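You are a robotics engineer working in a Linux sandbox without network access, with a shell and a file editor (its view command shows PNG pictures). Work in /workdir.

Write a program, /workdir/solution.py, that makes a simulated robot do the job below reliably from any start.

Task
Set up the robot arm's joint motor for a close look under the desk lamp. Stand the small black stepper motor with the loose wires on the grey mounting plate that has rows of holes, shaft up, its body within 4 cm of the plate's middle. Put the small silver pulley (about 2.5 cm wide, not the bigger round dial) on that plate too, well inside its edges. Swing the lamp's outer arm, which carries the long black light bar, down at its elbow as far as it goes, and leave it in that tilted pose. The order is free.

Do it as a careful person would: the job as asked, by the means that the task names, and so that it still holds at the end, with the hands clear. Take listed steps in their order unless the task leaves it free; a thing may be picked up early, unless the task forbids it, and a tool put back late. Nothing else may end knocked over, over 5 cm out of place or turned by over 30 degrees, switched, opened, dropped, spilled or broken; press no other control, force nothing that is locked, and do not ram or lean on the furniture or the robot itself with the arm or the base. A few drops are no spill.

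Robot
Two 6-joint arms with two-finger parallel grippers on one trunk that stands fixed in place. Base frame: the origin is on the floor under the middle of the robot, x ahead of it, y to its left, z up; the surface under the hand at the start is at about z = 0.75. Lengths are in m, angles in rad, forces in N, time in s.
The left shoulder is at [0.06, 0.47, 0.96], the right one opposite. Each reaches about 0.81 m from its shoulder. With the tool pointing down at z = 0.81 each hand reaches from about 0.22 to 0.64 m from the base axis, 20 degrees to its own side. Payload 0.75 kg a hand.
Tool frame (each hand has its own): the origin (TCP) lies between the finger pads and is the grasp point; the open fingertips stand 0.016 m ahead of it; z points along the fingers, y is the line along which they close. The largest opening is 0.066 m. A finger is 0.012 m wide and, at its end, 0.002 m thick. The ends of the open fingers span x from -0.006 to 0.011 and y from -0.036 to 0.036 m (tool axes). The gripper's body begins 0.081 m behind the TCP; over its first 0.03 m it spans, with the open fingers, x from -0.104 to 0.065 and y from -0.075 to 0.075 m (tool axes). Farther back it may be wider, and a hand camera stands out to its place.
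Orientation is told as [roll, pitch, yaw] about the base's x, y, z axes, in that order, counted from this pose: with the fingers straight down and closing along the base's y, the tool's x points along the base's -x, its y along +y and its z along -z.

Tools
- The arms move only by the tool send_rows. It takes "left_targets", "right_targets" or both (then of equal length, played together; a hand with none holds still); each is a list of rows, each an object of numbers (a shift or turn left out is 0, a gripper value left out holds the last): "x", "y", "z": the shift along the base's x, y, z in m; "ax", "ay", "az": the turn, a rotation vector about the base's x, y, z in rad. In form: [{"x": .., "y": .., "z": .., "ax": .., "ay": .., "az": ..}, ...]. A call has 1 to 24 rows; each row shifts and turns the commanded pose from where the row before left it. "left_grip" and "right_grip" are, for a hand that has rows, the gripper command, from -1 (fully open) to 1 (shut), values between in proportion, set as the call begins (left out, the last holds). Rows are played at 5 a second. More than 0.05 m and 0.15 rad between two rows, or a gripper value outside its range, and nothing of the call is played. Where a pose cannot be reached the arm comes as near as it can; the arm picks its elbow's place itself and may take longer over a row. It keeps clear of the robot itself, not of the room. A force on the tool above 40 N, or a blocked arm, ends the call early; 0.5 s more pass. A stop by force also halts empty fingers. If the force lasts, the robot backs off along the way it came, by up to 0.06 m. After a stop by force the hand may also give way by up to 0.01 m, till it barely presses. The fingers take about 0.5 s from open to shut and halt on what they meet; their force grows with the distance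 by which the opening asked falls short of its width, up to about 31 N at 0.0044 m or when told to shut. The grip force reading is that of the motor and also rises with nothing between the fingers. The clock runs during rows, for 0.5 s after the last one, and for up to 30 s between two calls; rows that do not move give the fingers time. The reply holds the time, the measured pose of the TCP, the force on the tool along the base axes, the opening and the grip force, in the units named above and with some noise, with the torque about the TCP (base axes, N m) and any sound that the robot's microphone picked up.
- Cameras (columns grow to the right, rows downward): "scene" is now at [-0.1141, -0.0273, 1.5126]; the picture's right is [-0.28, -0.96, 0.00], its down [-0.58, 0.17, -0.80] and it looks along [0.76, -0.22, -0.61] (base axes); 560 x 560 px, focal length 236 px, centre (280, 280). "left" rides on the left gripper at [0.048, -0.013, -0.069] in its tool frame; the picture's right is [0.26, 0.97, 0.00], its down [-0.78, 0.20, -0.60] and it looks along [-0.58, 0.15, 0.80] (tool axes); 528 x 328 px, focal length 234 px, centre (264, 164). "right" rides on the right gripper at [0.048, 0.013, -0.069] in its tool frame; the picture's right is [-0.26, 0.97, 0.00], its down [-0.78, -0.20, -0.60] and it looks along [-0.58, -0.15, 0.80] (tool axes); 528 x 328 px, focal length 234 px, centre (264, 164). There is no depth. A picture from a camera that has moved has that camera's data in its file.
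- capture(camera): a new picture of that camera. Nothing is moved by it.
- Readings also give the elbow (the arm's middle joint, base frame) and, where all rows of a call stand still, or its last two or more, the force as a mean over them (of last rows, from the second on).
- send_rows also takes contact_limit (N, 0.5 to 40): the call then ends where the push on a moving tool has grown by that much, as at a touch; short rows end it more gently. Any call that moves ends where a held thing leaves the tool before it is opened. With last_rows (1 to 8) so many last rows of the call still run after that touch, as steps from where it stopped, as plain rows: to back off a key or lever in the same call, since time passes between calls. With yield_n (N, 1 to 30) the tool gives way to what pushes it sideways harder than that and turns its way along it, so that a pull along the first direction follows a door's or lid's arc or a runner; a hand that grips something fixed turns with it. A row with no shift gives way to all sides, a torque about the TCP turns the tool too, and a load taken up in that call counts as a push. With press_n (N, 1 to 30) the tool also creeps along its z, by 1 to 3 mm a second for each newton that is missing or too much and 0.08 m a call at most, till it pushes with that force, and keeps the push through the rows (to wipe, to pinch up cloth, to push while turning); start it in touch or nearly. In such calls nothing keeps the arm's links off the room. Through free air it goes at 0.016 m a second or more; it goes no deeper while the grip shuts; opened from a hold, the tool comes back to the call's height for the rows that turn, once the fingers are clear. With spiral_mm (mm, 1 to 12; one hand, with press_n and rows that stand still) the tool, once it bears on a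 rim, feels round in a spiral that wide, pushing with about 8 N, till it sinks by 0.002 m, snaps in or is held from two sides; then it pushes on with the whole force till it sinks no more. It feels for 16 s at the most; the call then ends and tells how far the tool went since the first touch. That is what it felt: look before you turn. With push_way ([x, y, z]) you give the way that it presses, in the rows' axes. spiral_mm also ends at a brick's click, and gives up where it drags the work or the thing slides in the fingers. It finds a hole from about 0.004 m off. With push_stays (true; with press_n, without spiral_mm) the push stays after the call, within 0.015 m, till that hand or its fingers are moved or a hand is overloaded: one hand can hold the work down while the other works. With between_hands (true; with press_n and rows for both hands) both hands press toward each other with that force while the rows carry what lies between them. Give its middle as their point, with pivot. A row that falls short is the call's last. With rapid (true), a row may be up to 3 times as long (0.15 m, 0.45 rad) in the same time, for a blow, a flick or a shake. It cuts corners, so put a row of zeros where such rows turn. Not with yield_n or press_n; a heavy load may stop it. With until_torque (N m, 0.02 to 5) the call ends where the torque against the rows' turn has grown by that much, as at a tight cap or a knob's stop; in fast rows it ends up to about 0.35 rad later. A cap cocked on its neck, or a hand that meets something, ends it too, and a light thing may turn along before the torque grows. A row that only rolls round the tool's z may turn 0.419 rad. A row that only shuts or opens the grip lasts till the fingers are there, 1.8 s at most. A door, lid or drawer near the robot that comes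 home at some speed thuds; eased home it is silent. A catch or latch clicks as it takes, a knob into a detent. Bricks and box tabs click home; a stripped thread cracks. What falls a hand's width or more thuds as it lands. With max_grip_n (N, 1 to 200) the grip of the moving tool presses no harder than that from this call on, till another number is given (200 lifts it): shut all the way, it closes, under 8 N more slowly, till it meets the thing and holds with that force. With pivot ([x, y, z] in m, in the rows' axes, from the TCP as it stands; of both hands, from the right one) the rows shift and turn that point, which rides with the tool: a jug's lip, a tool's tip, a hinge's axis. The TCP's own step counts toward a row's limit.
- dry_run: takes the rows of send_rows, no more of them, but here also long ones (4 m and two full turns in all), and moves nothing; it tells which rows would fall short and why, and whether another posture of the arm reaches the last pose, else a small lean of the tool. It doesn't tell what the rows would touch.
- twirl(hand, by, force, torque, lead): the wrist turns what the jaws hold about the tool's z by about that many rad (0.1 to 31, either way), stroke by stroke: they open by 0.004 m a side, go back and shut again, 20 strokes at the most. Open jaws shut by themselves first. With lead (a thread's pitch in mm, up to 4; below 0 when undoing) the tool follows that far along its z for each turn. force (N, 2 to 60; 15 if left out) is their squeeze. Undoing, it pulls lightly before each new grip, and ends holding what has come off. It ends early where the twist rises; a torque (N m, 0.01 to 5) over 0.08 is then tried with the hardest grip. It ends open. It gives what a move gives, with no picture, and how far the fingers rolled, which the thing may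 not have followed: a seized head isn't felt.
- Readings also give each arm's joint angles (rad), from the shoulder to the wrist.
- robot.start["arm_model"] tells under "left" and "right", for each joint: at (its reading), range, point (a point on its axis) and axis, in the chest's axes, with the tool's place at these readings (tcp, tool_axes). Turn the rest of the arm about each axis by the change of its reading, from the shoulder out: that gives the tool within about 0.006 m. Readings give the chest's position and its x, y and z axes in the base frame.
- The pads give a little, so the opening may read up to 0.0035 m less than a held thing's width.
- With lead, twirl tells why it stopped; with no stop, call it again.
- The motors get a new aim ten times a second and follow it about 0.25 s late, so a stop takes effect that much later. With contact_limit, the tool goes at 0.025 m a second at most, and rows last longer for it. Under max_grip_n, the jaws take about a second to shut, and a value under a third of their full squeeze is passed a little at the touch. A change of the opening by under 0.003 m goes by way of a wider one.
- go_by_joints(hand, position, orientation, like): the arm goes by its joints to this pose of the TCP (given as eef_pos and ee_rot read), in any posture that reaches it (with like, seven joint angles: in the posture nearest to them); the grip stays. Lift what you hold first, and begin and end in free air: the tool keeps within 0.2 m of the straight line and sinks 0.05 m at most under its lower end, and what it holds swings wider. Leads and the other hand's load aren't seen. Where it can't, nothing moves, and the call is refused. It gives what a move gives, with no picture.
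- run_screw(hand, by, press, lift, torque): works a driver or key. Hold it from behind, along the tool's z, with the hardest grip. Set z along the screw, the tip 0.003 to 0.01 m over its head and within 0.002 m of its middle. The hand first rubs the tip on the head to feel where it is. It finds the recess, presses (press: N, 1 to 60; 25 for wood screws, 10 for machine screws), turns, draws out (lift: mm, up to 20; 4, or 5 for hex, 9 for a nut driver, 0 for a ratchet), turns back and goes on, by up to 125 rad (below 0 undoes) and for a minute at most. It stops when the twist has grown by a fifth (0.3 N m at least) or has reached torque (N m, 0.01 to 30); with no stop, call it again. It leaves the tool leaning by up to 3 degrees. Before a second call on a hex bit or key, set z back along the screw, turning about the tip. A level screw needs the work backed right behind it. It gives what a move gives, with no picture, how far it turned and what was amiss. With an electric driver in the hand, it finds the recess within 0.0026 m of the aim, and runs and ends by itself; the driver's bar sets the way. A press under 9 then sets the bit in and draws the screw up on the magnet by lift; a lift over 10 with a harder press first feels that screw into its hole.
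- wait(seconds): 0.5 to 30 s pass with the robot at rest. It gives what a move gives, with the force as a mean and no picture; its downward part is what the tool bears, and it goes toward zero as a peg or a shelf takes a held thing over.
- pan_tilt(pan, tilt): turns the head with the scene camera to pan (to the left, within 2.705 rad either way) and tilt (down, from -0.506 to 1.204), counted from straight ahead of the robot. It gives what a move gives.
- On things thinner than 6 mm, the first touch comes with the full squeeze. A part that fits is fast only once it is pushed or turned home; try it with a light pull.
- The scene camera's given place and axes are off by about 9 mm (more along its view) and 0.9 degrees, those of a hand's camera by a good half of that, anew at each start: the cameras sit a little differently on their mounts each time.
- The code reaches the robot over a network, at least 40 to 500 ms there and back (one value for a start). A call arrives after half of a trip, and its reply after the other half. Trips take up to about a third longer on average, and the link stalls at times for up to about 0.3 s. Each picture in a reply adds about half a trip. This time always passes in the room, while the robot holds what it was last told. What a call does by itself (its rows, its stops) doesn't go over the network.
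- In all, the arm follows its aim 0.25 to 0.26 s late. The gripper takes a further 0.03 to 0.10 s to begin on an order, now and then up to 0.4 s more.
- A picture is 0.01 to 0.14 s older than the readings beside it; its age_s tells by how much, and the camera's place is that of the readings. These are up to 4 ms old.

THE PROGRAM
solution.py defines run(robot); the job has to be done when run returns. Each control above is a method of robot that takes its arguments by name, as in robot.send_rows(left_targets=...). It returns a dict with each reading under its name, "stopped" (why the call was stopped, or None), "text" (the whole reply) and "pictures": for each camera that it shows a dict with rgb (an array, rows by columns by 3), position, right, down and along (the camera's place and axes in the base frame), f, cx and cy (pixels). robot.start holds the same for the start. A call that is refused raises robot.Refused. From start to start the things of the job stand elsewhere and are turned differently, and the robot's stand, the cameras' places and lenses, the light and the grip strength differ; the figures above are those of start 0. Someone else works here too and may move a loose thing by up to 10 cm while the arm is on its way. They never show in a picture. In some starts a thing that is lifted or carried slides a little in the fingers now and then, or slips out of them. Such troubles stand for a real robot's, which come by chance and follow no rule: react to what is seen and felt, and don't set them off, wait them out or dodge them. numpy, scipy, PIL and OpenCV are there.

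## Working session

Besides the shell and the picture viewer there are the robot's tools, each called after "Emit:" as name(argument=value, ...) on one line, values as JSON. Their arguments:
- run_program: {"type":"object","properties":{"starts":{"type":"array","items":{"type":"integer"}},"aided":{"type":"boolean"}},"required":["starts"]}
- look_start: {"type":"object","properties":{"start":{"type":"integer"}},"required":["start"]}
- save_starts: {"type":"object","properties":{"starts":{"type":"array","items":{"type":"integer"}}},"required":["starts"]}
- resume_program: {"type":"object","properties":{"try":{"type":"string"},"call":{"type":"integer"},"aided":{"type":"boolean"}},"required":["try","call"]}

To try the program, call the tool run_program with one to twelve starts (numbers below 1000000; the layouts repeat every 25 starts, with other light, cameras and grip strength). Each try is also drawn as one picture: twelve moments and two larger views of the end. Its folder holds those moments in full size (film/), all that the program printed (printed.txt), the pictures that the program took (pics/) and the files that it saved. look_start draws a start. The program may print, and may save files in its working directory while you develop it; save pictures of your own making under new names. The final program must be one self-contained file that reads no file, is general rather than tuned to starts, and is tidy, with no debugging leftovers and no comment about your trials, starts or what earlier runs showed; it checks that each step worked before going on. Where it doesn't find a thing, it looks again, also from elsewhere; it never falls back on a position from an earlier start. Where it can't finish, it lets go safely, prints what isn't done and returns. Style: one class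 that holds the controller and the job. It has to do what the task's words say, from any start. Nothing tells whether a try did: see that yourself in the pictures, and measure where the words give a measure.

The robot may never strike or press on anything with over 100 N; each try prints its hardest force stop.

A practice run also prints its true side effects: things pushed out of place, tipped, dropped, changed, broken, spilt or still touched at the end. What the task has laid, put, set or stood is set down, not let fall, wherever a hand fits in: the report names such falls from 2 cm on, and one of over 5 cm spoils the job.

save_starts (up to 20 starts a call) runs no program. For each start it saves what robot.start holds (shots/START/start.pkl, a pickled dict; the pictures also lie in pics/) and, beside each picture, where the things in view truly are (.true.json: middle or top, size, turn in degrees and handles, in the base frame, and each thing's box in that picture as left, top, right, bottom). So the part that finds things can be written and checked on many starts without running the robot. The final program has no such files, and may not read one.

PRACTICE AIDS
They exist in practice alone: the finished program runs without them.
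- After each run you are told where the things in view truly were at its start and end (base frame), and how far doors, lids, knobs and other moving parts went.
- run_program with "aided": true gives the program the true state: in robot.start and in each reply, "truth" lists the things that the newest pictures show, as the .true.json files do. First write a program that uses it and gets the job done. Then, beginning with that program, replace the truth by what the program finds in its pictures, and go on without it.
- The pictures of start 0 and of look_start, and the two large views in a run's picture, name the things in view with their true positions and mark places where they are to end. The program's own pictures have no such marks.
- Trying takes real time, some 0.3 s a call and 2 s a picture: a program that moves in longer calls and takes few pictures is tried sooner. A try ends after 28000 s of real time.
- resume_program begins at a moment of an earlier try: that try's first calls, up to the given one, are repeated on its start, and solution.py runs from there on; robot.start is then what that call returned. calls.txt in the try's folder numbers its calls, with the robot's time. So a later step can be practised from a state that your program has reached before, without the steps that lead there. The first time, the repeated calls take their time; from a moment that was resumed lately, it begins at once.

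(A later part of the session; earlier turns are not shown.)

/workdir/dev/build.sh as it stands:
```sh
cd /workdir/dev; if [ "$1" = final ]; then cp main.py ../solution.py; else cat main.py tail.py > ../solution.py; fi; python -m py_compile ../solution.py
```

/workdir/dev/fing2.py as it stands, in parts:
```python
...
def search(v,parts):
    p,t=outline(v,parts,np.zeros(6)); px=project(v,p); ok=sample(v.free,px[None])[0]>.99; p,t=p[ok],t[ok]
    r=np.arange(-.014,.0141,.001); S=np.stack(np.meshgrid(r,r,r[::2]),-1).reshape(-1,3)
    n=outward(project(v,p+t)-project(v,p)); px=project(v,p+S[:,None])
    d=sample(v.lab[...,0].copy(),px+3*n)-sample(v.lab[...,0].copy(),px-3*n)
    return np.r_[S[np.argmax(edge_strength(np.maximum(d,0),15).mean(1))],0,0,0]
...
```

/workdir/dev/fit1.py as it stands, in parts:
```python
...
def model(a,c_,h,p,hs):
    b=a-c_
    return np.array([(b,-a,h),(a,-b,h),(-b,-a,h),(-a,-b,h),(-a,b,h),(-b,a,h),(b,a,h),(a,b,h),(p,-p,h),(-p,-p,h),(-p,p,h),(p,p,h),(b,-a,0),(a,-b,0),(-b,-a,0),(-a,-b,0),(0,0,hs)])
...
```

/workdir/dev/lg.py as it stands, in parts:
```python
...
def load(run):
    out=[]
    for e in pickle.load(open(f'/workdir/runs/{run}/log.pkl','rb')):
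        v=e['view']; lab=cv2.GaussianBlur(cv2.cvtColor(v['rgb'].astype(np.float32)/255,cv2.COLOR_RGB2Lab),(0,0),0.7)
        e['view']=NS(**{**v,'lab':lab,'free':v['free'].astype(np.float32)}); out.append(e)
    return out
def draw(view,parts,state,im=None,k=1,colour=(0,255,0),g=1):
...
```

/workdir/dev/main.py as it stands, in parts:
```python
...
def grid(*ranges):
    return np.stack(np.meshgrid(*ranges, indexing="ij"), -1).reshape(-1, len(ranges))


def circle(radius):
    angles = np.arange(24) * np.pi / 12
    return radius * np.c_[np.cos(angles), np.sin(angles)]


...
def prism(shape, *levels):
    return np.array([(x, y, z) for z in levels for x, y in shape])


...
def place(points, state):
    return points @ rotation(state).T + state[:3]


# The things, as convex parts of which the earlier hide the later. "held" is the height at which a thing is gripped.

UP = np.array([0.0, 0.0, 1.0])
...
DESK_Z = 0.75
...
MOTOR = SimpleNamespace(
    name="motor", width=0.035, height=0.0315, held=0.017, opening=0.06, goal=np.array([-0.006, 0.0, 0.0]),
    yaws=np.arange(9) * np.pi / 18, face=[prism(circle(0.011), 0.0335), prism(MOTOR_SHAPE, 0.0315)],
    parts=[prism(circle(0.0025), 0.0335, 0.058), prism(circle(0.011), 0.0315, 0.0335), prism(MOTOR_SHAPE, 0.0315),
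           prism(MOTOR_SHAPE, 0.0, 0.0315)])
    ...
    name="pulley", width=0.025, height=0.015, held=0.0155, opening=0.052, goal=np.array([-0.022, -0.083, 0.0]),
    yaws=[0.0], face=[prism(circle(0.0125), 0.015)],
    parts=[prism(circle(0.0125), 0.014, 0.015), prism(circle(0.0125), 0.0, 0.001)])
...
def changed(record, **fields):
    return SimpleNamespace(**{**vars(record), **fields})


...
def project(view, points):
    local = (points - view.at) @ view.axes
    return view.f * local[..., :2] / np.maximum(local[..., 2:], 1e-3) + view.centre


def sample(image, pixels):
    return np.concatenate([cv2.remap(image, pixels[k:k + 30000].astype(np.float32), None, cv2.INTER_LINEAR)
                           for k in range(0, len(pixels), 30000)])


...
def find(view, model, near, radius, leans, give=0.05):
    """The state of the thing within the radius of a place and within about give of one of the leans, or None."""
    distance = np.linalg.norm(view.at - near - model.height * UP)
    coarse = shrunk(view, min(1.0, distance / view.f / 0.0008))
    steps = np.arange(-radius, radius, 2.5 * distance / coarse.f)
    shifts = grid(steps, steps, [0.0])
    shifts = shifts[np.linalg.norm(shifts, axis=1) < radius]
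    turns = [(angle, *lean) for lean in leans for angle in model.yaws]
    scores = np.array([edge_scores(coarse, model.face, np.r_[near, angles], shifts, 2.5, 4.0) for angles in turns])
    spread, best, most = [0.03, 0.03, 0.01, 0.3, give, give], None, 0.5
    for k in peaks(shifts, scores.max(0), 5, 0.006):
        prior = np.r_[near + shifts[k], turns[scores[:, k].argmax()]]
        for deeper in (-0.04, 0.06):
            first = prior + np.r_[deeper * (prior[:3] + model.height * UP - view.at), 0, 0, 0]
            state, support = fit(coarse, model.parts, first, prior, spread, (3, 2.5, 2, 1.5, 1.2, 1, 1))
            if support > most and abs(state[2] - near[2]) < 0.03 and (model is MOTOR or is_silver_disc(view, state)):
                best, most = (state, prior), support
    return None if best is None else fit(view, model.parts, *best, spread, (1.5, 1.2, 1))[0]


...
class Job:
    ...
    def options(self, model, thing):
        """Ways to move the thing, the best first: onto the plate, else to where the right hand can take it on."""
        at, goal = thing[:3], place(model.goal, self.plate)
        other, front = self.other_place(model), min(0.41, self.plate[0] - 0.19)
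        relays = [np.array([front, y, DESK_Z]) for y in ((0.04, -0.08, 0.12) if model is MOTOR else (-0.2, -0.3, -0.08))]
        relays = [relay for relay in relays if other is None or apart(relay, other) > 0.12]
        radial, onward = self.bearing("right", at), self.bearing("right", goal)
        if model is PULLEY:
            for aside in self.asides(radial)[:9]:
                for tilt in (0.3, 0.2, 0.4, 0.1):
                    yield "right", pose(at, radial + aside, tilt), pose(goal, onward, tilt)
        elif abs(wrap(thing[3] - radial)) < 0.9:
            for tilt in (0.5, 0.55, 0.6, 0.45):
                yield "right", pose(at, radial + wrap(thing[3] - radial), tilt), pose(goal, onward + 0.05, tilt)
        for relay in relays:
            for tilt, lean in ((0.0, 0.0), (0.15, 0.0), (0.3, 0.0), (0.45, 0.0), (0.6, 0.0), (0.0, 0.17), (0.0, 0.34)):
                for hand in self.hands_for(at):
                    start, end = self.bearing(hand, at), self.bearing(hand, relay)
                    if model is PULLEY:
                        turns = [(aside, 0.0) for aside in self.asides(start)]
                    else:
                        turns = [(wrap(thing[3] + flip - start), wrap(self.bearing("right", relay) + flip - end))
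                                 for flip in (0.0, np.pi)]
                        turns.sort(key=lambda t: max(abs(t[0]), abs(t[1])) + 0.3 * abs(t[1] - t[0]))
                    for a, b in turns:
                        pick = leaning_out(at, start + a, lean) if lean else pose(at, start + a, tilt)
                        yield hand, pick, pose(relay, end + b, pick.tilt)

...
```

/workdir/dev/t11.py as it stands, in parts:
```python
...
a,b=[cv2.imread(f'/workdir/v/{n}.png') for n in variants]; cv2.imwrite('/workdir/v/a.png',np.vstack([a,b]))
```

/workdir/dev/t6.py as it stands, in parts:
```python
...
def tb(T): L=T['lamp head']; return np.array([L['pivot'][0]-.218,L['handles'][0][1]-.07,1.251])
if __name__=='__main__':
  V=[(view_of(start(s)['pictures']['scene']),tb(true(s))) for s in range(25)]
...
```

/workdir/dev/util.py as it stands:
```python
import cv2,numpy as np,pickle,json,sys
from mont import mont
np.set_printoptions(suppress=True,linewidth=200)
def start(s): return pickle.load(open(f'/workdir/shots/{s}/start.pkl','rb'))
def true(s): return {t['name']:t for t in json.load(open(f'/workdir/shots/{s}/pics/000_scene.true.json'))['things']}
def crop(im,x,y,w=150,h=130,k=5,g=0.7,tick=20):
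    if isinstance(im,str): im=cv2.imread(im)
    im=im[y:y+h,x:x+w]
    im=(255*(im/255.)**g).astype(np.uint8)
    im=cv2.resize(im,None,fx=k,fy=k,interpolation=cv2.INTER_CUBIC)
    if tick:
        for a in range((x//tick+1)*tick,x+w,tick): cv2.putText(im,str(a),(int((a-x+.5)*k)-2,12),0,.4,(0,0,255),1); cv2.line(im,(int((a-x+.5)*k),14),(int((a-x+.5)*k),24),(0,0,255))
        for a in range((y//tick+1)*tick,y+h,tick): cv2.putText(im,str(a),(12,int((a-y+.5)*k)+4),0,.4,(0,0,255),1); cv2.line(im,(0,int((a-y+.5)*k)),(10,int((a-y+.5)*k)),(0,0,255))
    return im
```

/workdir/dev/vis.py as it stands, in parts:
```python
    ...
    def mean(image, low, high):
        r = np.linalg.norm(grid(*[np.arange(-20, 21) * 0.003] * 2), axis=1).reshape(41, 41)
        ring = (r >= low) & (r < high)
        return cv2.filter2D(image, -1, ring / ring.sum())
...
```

```bash
cd /workdir && awk '$1>178 && $1<250' runs/025_start46/dbg.txt | cut -c1-200; cat dev/lg.py
```

```text
 178.7 move r [614, -90, 797] h0.65 t0.49 e[-2, -1, -2] F[4.3, 2.8, 0.8] o0.0342 
 182.8 feel True [613, -90, 795] [0.8, 0.0] Fz 4.7 -> [613, -91, 794]
 184.2 grip ('right', 0.06) 0.0601
 186.1 move r [568, -124, 855] h0.65 t0.49 e[6, 3, 8] F[17.5, 12.0, -2.9] o0.0601 
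 187.4 move r [557, -129, 901] h0.60 t0.30 e[-2, 3, 5] F[-17.4, -12.8, -2.0] o0.0601 
 187.4   find motor near [614, -90, 766] -> None sup 0.46 true ([608, -88, 766], 41.0, 0)
 193.0 move r [592, -172, 927] h1.30 t0.30 e[1, -2, 0] F[-18.6, -8.4, -2.7] o0.0601 
 193.0   find motor near [614, -90, 766] -> [612, -67, 760, 677, 28, 23] sup 0.53 true ([608, -88, 766], 41.0, 0)
 193.0 plan motor right [612, -67, 760] h0.68 t0.50 -> [620, -89, 766] h0.65 t0.50 held 0.017 dry 0 
 198.9 grip ('right', 0.06) 0.0601
 200.8 move r [565, -106, 847] h0.68 t0.50 e[2, 2, 4] F[3.4, 1.2, 5.4] o0.0601 
 200.8   find motor near [612, -67, 760] -> [616, -87, 760, 679, 57, 44] sup 0.51 true ([608, -88, 766], 41.0, 0)
 203.1 move r [594, -107, 812] h0.68 t0.50 e[-1, -2, -4] F[-17.0, -10.8, 3.2] o0.0601 
 203.1   find motor near [616, -87, 760] -> [617, -89, 763, 674, 51, 36] sup 0.66 true ([608, -88, 766], 41.0, 0)
 204.9 move r [604, -100, 803] h0.67 t0.50 e[-2, 0, 0] F[-19.4, -13.7, 2.3] o0.0601 
 204.9   find motor near [617, -89, 763] -> [616, -89, 763, 634, 42, 27] sup 0.67 true ([608, -88, 766], 41.0, 0)
 206.8 move r [609, -96, 794] h0.63 t0.50 e[0, -1, 1] F[-19.8, -15.0, 3.1] o0.0601 
 206.8   find motor near [616, -89, 763] -> [616, -90, 763, 643, 48, 27] sup 0.68 true ([608, -88, 766], 41.0, 0)
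 208.5 move r [613, -94, 789] h0.64 t0.50 e[-2, 1, -1] F[-22.8, -15.6, 6.0] o0.0601 
 208.5   find motor near [616, -90, 763] -> [617, -90, 763, 620, 47, 20] sup 0.68 true ([608, -88, 766], 41.0, 0)
 208.5 approach miss [-2, -2, 0]
 210.8 grip ('right', 0.0) 0.0346
 211.9 move r [612, -92, 806] h0.65 t0.50 e[-1, -1, -7] F[4.6, 4.2, -9.7] o0.0346 
 211.9   find motor near [615, -91, 774] -> [615, -90, 774, 650, 49, 27] sup 0.7 true ([607, -88, 775], 41.0, 1)
 213.5 move r [611, -93, 806] h0.65 t0.50 e[0, -2, -2] F[23.8, 16.3, -8.5] o0.0346 
 213.5   find motor near [616, -92, 779] -> [616, -93, 779, 637, 46, 18] sup 0.72 true ([608, -89, 780], 40.0, 1)
 215.1 move r [615, -92, 806] h0.65 t0.50 e[1, 0, 6] F[-23.4, -14.5, 1.4] o0.0344 
 215.1   find motor near [621, -89, 788] -> [622, -89, 787, 651, 48, -4] sup 0.72 true ([614, -86, 787], 40.0, 2)
 215.1 carry foot [7, -1, 26]
 216.9 move r [615, -92, 803] h0.65 t0.50 e[1, 0, 2] F[-5.2, -4.2, 3.3] o0.0344 
 218.0 move r [616, -92, 800] h0.64 t0.50 e[-1, 0, -2] F[-8.5, -4.6, 3.7] o0.0344 
 224.2 feel True [615, -93, 798] [2.5, 2.8, 4.1, 0.0] Fz 6.0 -> [617, -92, 789]
 225.7 grip ('right', 0.06) 0.0605
 227.6 move r [572, -125, 849] h0.64 t0.51 e[1, -1, -2] F[18.0, 12.5, -4.3] o0.0605 
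 229.0 move r [558, -131, 901] h0.60 t0.30 e[-3, 1, 4] F[-16.9, -11.8, -1.9] o0.0605 
 229.0   find motor near [616, -92, 766] -> None sup 0.47 true ([615, -86, 766], 40.0, 0)
 234.4 move r [593, -175, 927] h1.30 t0.30 e[-1, -4, -24] F[-21.3, -8.9, -1.7] o0.0605 
 234.4   find motor near [616, -92, 766] -> [620, -68, 761, 637, 29, 11] sup 0.51 true ([615, -86, 766], 40.0, 0)
 240.9 move r [270, -500, 980] h0.00 t0.00 e[2, 5, 9] F[10.0, -0.7, 2.1] o0.0605 
 240.9   spots motor [[610, -76, 766], [604, -182, 766], [298, -622, 750]] plate [626, -89, 766, 11]
 240.9 confirm motor True plate [636, -82, 766, 11] true [0.626, -0.097, 0.766]
 240.9 bring motor True
 242.8 grip ('right', 0.066) 0.0658
 248.3 move r [557, -189, 1315] h0.01 t1.25 e[2, 0, -8] F[-14.4, -13.0, -16.3] o0.0658 
from util import *
import main as M
from types import SimpleNamespace as NS
def load(run):
    out=[]
    for e in pickle.load(open(f'/workdir/runs/{run}/log.pkl','rb')):
        v=e['view']; lab=cv2.GaussianBlur(cv2.cvtColor(v['rgb'].astype(np.float32)/255,cv2.COLOR_RGB2Lab),(0,0),0.7)
        e['view']=NS(**{**v,'lab':lab,'free':v['free'].astype(np.float32)}); out.append(e)
    return out
def draw(view,parts,state,im=None,k=1,colour=(0,255,0),g=1):
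    if im is None:
        im=cv2.resize((255*(view.rgb[...,::-1]/255.)**g).astype(np.uint8),None,fx=k,fy=k,interpolation=cv2.INTER_CUBIC)
    if state is None: return im
    p,n=M.outline(view,parts,state,3.0); px=M.project(view,M.place(p,state))
    for x,y in px[M.sample(view.free,px[None])[0]>.99]:
        cv2.circle(im,(int(round(((x+.5)*k-.5)*8)),int(round(((y+.5)*k-.5)*8))),6,colour,-1,cv2.LINE_AA,3)
    return im
```

```bash
cd /workdir/dev && export OMP_NUM_THREADS=1 OPENBLAS_NUM_THREADS=1 && cat > t20.py <<'E'
from lg import *
L=[e for e in load('025_start46') if e['kind']=='motor' and 185<e['t']<202]
ims=[]
for e in L:
    v=e['view']; st=e['state']
    c=M.project(v,np.r_[e['near'][:2],0.79]).astype(int)
    for s in (None,st):
        im=draw(v,M.MOTOR.parts,s,k=3,g=0.7)
        x,y=np.clip(c[0]-70,0,528-140),np.clip(c[1]-70,0,328-140)
        ims.append(im[3*y:3*y+420,3*x:3*x+420])
cv2.imwrite('/workdir/v/a.png',np.vstack([np.hstack(ims[0::2]),np.hstack(ims[1::2])]))
E
python t20.py
```

```text
(no output)
```

View /workdir/v/a.png

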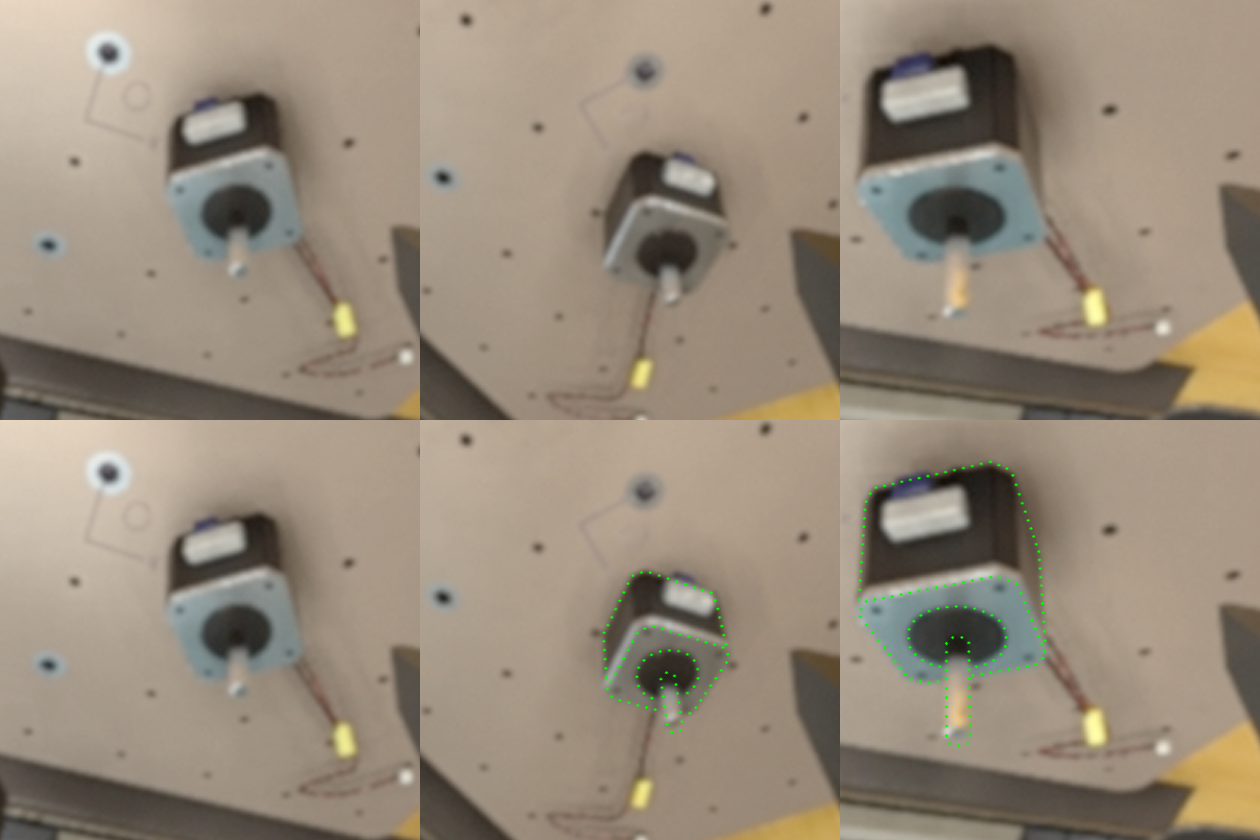

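```bash
cd /workdir/dev && cat t12.py; ls ../runs | tr '\n' ' '
```

```text
import glob,pickle,re,numpy as np,collections
R=collections.defaultdict(list)
for d in sorted(glob.glob('/workdir/runs/01[13-9]_*')+glob.glob('/workdir/runs/02*')):
    try: L=[e for e in pickle.load(open(d+'/log.pkl','rb')) if e['kind']!='scene']
    except Exception: continue
    S=[float(re.search(r'sup ([\d.]+)',l).group(1)) for l in open(d+'/dbg.txt') if '  find ' in l]
    for e,s in zip(L,S):
        if e['true'] is None: continue
        near=np.linalg.norm(np.array(e['true'][0][:2])/1000-(e['state'] if e['state'] is not None else e['near'])[:2])
        kind='none' if e['state'] is None else 'hit' if near<0.025 else 'WRONG'
        if kind=='none' and near>e['radius']: kind='none-far'
        R[e['kind'],e['radius'],kind].append((s,d[-11:],round(e['t'])))
for k in sorted(R):
    v=sorted(R[k]); print(k,len(v),np.percentile([a[0] for a in v],[0,5,50,95,100]).round(2), v[:3] if k[2] in('hit',) else v[-3:])
002_start1 004_start0 005_start0 006_start0 007_start0 008_start1 008_start15 008_start17 008_start2 008_start3 008_start6 009_start6 010_start0 010_start6 010_start9 011_start10 011_start11 011_start12 011_start4 011_start5 011_start6 011_start7 011_start8 012_start10 012_start8 013_start13 013_start14 013_start15 013_start16 013_start17 013_start18 013_start19 013_start20 013_start21 013_start22 013_start23 013_start34 014_start16 014_start19 014_start23 014_start8 015_start19 015_start30 015_start44 015_start5 015_start55 015_start69 016_start5 017_start16 017_start17 017_start20 017_start22 017_start24 017_start8 018_start19 018_start24 018_start30 018_start44 018_start55 018_start69 019_start69 020_start69 021_start55 021_start69 022_start25 022_start26 022_start27 022_start28 022_start29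 022_start31 022_start32 022_start33 022_start35 022_start36 022_start37 022_start38 023_start37 024_start26 024_start31 024_start32 024_start35 025_start39 025_start40 025_start41 025_start42 025_start43 025_start45 025_start46 025_start47 025_start48 025_start49 025_start59 025_start60 
```

```bash
cd /workdir/dev && export OMP_NUM_THREADS=1 OPENBLAS_NUM_THREADS=1 && python t12.py; cat > t21.py <<'E'
from lg import *
import glob,re
rows=[]
for d in sorted(glob.glob('/workdir/runs/01[37]_*')+glob.glob('/workdir/runs/02[2-5]*')):
    L=[e for e in pickle.load(open(d+'/log.pkl','rb')) if e['kind']!='scene']
    S=[float(re.search(r'sup ([\d.]+)',l).group(1)) for l in open(d+'/dbg.txt') if '  find ' in l]
    out={}
    for kind in ('motor','pulley'):
        c=[(s,e) for e,s in zip(L,S) if e['kind']==kind and e['radius']>0.1 and e['true'] and np.linalg.norm(np.array(e['true'][0][:2])/1000-e['near'][:2])<0.06]
        if not c: continue
        s,e=min(c,key=lambda a:a[0])
        lab=cv2.cvtColor(e['view']['rgb'].astype(np.float32)/255,cv2.COLOR_RGB2Lab)
        out[kind]=(s,round(e['t']),np.percentile(lab[...,0],[50,90]).round())
    print(d[14:],out)
E
python t21.py
```

```text
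('motor', 0.025, 'hit') 1246 [0.5  0.63 0.74 0.82 0.88] [(0.5, '013_start15', 156), (0.51, '025_start46', 201), (0.52, '025_start46', 176)]
('motor', 0.025, 'none') 23 [0.26 0.28 0.37 0.47 0.48] [(0.45, '021_start69', 187), (0.47, '013_start20', 71), (0.48, '/017_start8', 111)]
('motor', 0.025, 'none-far') 8 [0.02 0.02 0.11 0.34 0.39] [(0.15, '018_start24', 59), (0.25, '013_start20', 105), (0.39, '025_start46', 63)]
('motor', 0.13, 'hit') 316 [0.51 0.57 0.66 0.81 0.86] [(0.51, '013_start18', 168), (0.51, '019_start69', 156), (0.51, '019_start69', 201)]
('motor', 0.13, 'none') 19 [0.2  0.35 0.43 0.47 0.47] [(0.46, '025_start46', 187), (0.47, '019_start69', 258), (0.47, '025_start46', 229)]
('pulley', 0.025, 'hit') 548 [0.53 0.62 0.84 0.9  0.94] [(0.53, '013_start13', 38), (0.55, '022_start27', 36), (0.56, '013_start16', 62)]
('pulley', 0.025, 'none') 2 [0.39 0.41 0.55 0.7  0.72] [(0.39, '/011_start8', 46), (0.72, '024_start31', 66)]
('pulley', 0.025, 'none-far') 9 [0.02 0.02 0.05 0.13 0.13] [(0.12, '022_start31', 32), (0.12, '024_start31', 31), (0.13, '013_start15', 15)]
('pulley', 0.13, 'WRONG') 4 [0.42 0.42 0.44 0.45 0.45] [(0.43, '/016_start5', 112), (0.44, '018_start69', 40), (0.45, '018_start19', 39)]
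('pulley', 0.13, 'hit') 148 [0.53 0.59 0.78 0.86 0.88] [(0.53, '022_start37', 56), (0.56, '022_start26', 54), (0.56, '025_start46', 48)]
('pulley', 0.13, 'none') 10 [0.36 0.36 0.39 0.42 0.43] [(0.4, '018_start44', 40), (0.4, '018_start69', 44), (0.43, '/016_start5', 86)]
('pulley', 0.13, 'none-far') 14 [0.33 0.33 0.56 0.62 0.63] [(0.61, '/016_start5', 49), (0.61, '/016_start5', 99), (0.63, '/016_start5', 93)]
013_start13 {'motor': (0.62, 162, array([52., 87.])), 'pulley': (0.66, 56, array([51., 89.]))}
013_start14 {'motor': (0.65, 149, array([50., 83.])), 'pulley': (0.68, 44, array([53., 86.]))}
013_start15 {'motor': (0.61, 170, array([39., 70.])), 'pulley': (0.66, 46, array([39., 77.]))}
013_start16 {'motor': (0.58, 260, array([49., 71.])), 'pulley': (0.6, 74, array([45., 75.]))}
013_start17 {'motor': (0.66, 130, array([63., 83.])), 'pulley': (0.74, 55, array([43., 86.]))}
013_start18 {'motor': (0.51, 168, array([44., 72.])), 'pulley': (0.6, 61, array([49., 83.]))}
013_start19 {'motor': (0.64, 130, array([50., 89.])), 'pulley': (0.69, 38, array([48., 90.]))}
013_start20 {'motor': (0.64, 249, array([44., 76.])), 'pulley': (0.71, 43, array([47., 84.]))}
013_start21 {'motor': (0.59, 137, array([45., 73.])), 'pulley': (0.69, 42, array([49., 80.]))}
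013_start22 {'motor': (0.6, 149, array([48., 81.])), 'pulley': (0.66, 40, array([38., 80.]))}
013_start23 {'motor': (0.65, 150, array([46., 79.])), 'pulley': (0.67, 44, array([52., 84.]))}
013_start34 {'motor': (0.62, 54, array([48., 66.])), 'pulley': (0.67, 46, array([43., 77.]))}
017_start16 {'motor': (0.65, 134, array([46., 78.])), 'pulley': (0.64, 40, array([46., 75.]))}
017_start17 {'motor': (0.63, 194, array([59., 77.])), 'pulley': (0.71, 60, array([44., 86.]))}
017_start20 {'motor': (0.65, 144, array([48., 81.])), 'pulley': (0.71, 40, array([48., 87.]))}
017_start22 {'motor': (0.59, 149, array([43., 76.])), 'pulley': (0.64, 51, array([40., 83.]))}
017_start24 {'motor': (0.58, 138, array([46., 79.])), 'pulley': (0.67, 38, array([53., 86.]))}
017_start8 {'motor': (0.62, 217, array([52., 85.])), 'pulley': (0.63, 46, array([52., 85.]))}
022_start25 {'motor': (0.58, 180, array([47., 77.])), 'pulley': (0.66, 63, array([50., 81.]))}
022_start26 {'motor': (0.62, 110, array([52., 86.])), 'pulley': (0.56, 54, array([56., 89.]))}
022_start27 {'motor': (0.52, 176, array([43., 73.])), 'pulley': (0.57, 56, array([48., 80.]))}
022_start28 {'motor': (0.67, 136, array([45., 82.])), 'pulley': (0.67, 41, array([50., 86.]))}
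022_start29 {'motor': (0.69, 166, array([42., 85.])), 'pulley': (0.71, 51, array([48., 89.]))}
022_start31 {'motor': (0.62, 144, array([40., 69.])), 'pulley': (0.64, 86, array([48., 79.]))}
022_start32 {'motor': (0.67, 252, array([47., 77.])), 'pulley': (0.66, 54, array([46., 81.]))}
022_start33 {'motor': (0.59, 144, array([47., 80.])), 'pulley': (0.67, 44, array([55., 89.]))}
022_start35 {'motor': (0.66, 60, array([46., 60.])), 'pulley': (0.7, 52, array([41., 85.]))}
022_start36 {'motor': (0.61, 111, array([49., 79.])), 'pulley': (0.68, 51, array([47., 76.]))}
022_start37 {'motor': (0.62, 903, array([44., 55.])), 'pulley': (0.53, 56, array([38., 74.]))}
022_start38 {'motor': (0.62, 139, array([54., 84.])), 'pulley': (0.65, 45, array([64., 93.]))}
023_start37 {'motor': (0.57, 190, array([43., 75.])), 'pulley': (0.59, 56, array([41., 81.]))}
024_start26 {'motor': (0.63, 108, array([49., 81.])), 'pulley': (0.59, 53, array([56., 88.]))}
024_start31 {'motor': (0.62, 189, array([40., 68.])), 'pulley': (0.66, 180, array([51., 83.]))}
024_start32 {'motor': (0.67, 183, array([48., 79.])), 'pulley': (0.67, 57, array([47., 84.]))}
024_start35 {'motor': (0.67, 72, array([50., 64.])), 'pulley': (0.68, 63, array([40., 83.]))}
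025_start39 {'motor': (0.6, 159, array([44., 76.])), 'pulley': (0.64, 57, array([36., 78.]))}
025_start40 {'motor': (0.63, 155, array([43., 78.])), 'pulley': (0.65, 47, array([32., 79.]))}
025_start41 {'motor': (0.58, 164, array([46., 77.])), 'pulley': (0.59, 52, array([47., 79.]))}
025_start42 {'motor': (0.64, 50, array([56., 72.])), 'pulley': (0.67, 42, array([50., 87.]))}
025_start43 {'motor': (0.67, 146, array([47., 81.])), 'pulley': (0.67, 45, array([42., 77.]))}
025_start45 {'motor': (0.61, 131, array([45., 73.])), 'pulley': (0.67, 37, array([52., 85.]))}
025_start46 {'motor': (0.46, 187, array([44., 74.])), 'pulley': (0.56, 48, array([50., 84.]))}
025_start47 {'motor': (0.67, 143, array([51., 85.])), 'pulley': (0.71, 45, array([58., 90.]))}
025_start48 {'motor': (0.54, 172, array([44., 76.])), 'pulley': (0.59, 46, array([43., 74.]))}
025_start49 {'motor': (0.68, 156, array([45., 82.])), 'pulley': (0.73, 48, array([53., 91.]))}
025_start59 {'motor': (0.67, 94, array([58., 82.])), 'pulley': (0.68, 49, array([53., 91.]))}
025_start60 {'motor': (0.66, 171, array([46., 80.])), 'pulley': (0.64, 48, array([49., 83.]))}
```

```bash
cd /workdir/dev && export OMP_NUM_THREADS=1 OPENBLAS_NUM_THREADS=1 && cat > t22.py <<'E'
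from lg import *
import glob,re,sys
from multiprocessing import Pool
_fit=M.fit; sup=[]
def fit(*a):
    r=_fit(*a); sup.append(r[1]); return r
M.fit=fit
def variant(v,k):
    lab=cv2.cvtColor(v.rgb.astype(np.float32)/255,cv2.COLOR_RGB2Lab)
    if k==0: return v
    b=cv2.GaussianBlur(lab,(0,0),0.7)
    if k==1: return M.changed(v,lab=b*1.3)
    if k==2: return M.changed(v,lab=b+0.7*(b-cv2.GaussianBlur(b,(0,0),1.5)))
def job(d):
    L=[e for e in load(d) if e['kind']!='scene']
    S=[float(re.search(r'sup ([\d.]+)',l).group(1)) for l in open('/workdir/runs/'+d+'/dbg.txt') if '  find ' in l]
    out=[]
    c=[(s,e) for e,s in zip(L,S) if e['kind']=='motor' and e['radius']>0.1 and e['true'] and np.linalg.norm(np.array(e['true'][0][:2])/1000-e['near'][:2])<0.06]
    pos=min(c,key=lambda a:a[0])[1]
    P=[e for e in L if e['kind']=='pulley' and e['radius']>0.1]
    m0=np.array([e for e in L if e['kind']=='motor'][0]['true'][0][:2])/1000
    for k in range(3):
        sup.clear(); M.find(variant(pos['view'],k),M.MOTOR,pos['near'],0.13,[M.UPRIGHT]); p=max(sup[:10])
        n=[]
        for e in (P[0],P[-1]):
            if np.linalg.norm(e['near'][:2]-m0)<0.2: continue
            sup.clear(); M.find(variant(e['view'],k),M.MOTOR,e['near'],0.13,[M.UPRIGHT]); n.append(max(sup[:10]))
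        out.append((p,max(n+[0])))
    return d,np.array(out)
if __name__=='__main__':
    D=[d.split('/')[-1] for d in sorted(glob.glob('/workdir/runs/02[25]*'))]+['013_start18']
    R=Pool(2).map(job,D)
    for d,o in R: print(d,o.round(2).tolist())
    A=np.array([o for d,o in R])
    print('pos min/mean',A[...,0].min(0).round(2),A[...,0].mean(0).round(2),'neg max/median',A[...,1].max(0).round(2),np.median(A[...,1],0).round(2))
E
time python t22.py
```

```text
022_start25 [[0.58, 0.27], [0.64, 0.3], [0.64, 0.32]]
022_start26 [[0.62, 0.28], [0.68, 0.3], [0.67, 0.31]]
022_start27 [[0.52, 0.34], [0.59, 0.36], [0.6, 0.35]]
022_start28 [[0.67, 0.32], [0.72, 0.35], [0.72, 0.35]]
022_start29 [[0.69, 0.3], [0.75, 0.31], [0.74, 0.34]]
022_start31 [[0.62, 0.27], [0.68, 0.29], [0.68, 0.31]]
022_start32 [[0.67, 0.39], [0.72, 0.44], [0.73, 0.45]]
022_start33 [[0.59, 0.3], [0.65, 0.33], [0.65, 0.33]]
022_start35 [[0.66, 0.31], [0.71, 0.34], [0.72, 0.36]]
022_start36 [[0.61, 0.45], [0.67, 0.5], [0.68, 0.51]]
022_start37 [[0.62, 0.28], [0.68, 0.25], [0.67, 0.22]]
022_start38 [[0.62, 0.33], [0.67, 0.33], [0.68, 0.32]]
025_start39 [[0.6, 0.41], [0.66, 0.43], [0.67, 0.45]]
025_start40 [[0.63, 0.3], [0.69, 0.34], [0.68, 0.34]]
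025_start41 [[0.58, 0.26], [0.64, 0.29], [0.64, 0.28]]
025_start42 [[0.64, 0.25], [0.68, 0.28], [0.69, 0.3]]
025_start43 [[0.67, 0.31], [0.73, 0.32], [0.74, 0.35]]
025_start45 [[0.61, 0.32], [0.67, 0.33], [0.68, 0.37]]
025_start46 [[0.46, 0.3], [0.53, 0.4], [0.53, 0.43]]
025_start47 [[0.67, 0.33], [0.73, 0.37], [0.72, 0.36]]
025_start48 [[0.54, 0.26], [0.6, 0.27], [0.61, 0.28]]
025_start49 [[0.68, 0.3], [0.73, 0.33], [0.74, 0.34]]
025_start59 [[0.67, 0.3], [0.72, 0.33], [0.72, 0.32]]
025_start60 [[0.66, 0.3], [0.72, 0.32], [0.72, 0.33]]
013_start18 [[0.51, 0.4], [0.58, 0.44], [0.58, 0.43]]
pos min/mean [0.46 0.53 0.53] [0.62 0.67 0.68] neg max/median [0.45 0.5  0.51] [0.3  0.33 0.34]
real	7m33.407s
user	13m13.278s
sys	0m52.021s
```

```bash
cd /workdir/dev && export OMP_NUM_THREADS=1 OPENBLAS_NUM_THREADS=1 && cat > t23.py <<'E'
from lg import *
import glob,re
def feat(v,st):
    out=[]
    for r,z in ((0.007,0.0335),(0.015,0.0315)):
        px=M.project(v,M.place(M.prism(M.circle(r),z),st))[None]
        out.append(np.median(M.sample(v.lab,px)[0][:,0]))
    return out
if __name__=='__main__':
  R=[]
  for d in sorted(glob.glob('/workdir/runs/01[37]_*')+glob.glob('/workdir/runs/02[1-5]*')):
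    d=d.split('/')[-1]
    for e in load(d):
        if e['kind']=='motor' and e['state'] is not None:
            a,b=feat(e['view'],e['state']); R.append((a/b,a,b,d,round(e['t']),e['radius']))
  R.sort(reverse=True)
  print(len(R),np.percentile([r[0] for r in R],[0,50,90,99,100]).round(2), np.percentile([r[1] for r in R],[0,50,90,99,100]).round(0))
  for r in R[:12]: print(np.round(r[:3],2),r[3:])
E
time python t23.py
```

```text
1249 [0.09 0.24 0.37 0.48 0.77] [ 2. 11. 22. 43. 50.]
[ 0.77 29.21 37.9 ] ('013_start18', 148, 0.025)
[ 0.69 26.32 38.12] ('013_start18', 140, 0.025)
[ 0.68 25.74 37.62] ('013_start18', 144, 0.025)
[ 0.66 20.64 31.4 ] ('013_start18', 151, 0.025)
[ 0.58 21.71 37.38] ('025_start42', 135, 0.025)
[ 0.58 21.5  37.15] ('013_start18', 138, 0.025)
[ 0.56 21.32 38.34] ('022_start36', 88, 0.025)
[ 0.54 22.29 41.15] ('022_start36', 87, 0.025)
[ 0.54 20.88 38.75] ('013_start18', 145, 0.025)
[ 0.53 22.03 41.5 ] ('022_start36', 82, 0.025)
[ 0.5  49.96 99.87] ('013_start19', 53, 0.025)
[ 0.49 23.69 48.75] ('025_start59', 117, 0.025)
real	0m18.470s
user	0m16.466s
sys	0m5.115s
```

```bash
cd /workdir && python - <<'E'
p='dev/main.py'; s=open(p).read()
s=s.replace('''# The things, as convex parts of which the earlier hide the later. "held" is the height at which a thing is gripped.
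''','''# The things, as convex parts of which the earlier hide the later. "held" is the height at which a thing is gripped,
# "least" the share of its outline that has to lie on edges of a picture.
''')
s=s.replace('''    yaws=np.arange(9) * np.pi / 18, face=[''','''    least=0.45, yaws=np.arange(9) * np.pi / 18, face=[''')
s=s.replace('''    yaws=[0.0], face=[''','''    least=0.5, yaws=[0.0], face=[''')
s=s.replace("give, give], None, 0.5\n","give, give], None, model.least\n")
open(p,'w').write(s)
E
grep -n "least" dev/main.py; awk 'length>120{print FILENAME": "FNR": "length}' dev/main.py; python -m pyflakes dev/main.py 2>&1 | head; sh dev/build.sh final; cmp dev/main.py solution.py && echo same; grep -nE "open\(|pickle|truth|start [0-9]|debug|TODO" solution.py
```

```text
65:# "least" the share of its outline that has to lie on edges of a picture.
77:    least=0.45, yaws=np.arange(9) * np.pi / 18, face=[prism(circle(0.011), 0.0335), prism(MOTOR_SHAPE, 0.0315)],
82:    least=0.5, yaws=[0.0], face=[prism(circle(0.0125), 0.015)],
343:    spread, best, most = [0.03, 0.03, 0.01, 0.3, give, give], None, model.least
703:        """Turns from a bearing to headings all round, among them those square to the plate; the least first."""
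dev/main.py: 710: 121
python3.13: No module named pyflakes
same
```

```bash
cd /workdir && python - <<'E'
p='dev/main.py'; s=open(p).read()
old='''        relays = [np.array([front, y, DESK_Z]) for y in ((0.04, -0.08, 0.12) if model is MOTOR else (-0.2, -0.3, -0.08))]
'''
new='''        relays = grid([front], (0.04, -0.08, 0.12) if model is MOTOR else (-0.2, -0.3, -0.08), [DESK_Z])
'''
assert old in s
s=s.replace(old,new); open(p,'w').write(s)
import sys; sys.path.insert(0,'dev')
from main import *
print(grid([0.41], (0.04, -0.08, 0.12), [DESK_Z]))
E
awk 'length>120{print FILENAME": "FNR": "length}' dev/main.py; sh dev/build.sh final; cmp dev/main.py solution.py && echo same
```

```text
[[ 0.41  0.04  0.75]
 [ 0.41 -0.08  0.75]
 [ 0.41  0.12  0.75]]
same
```

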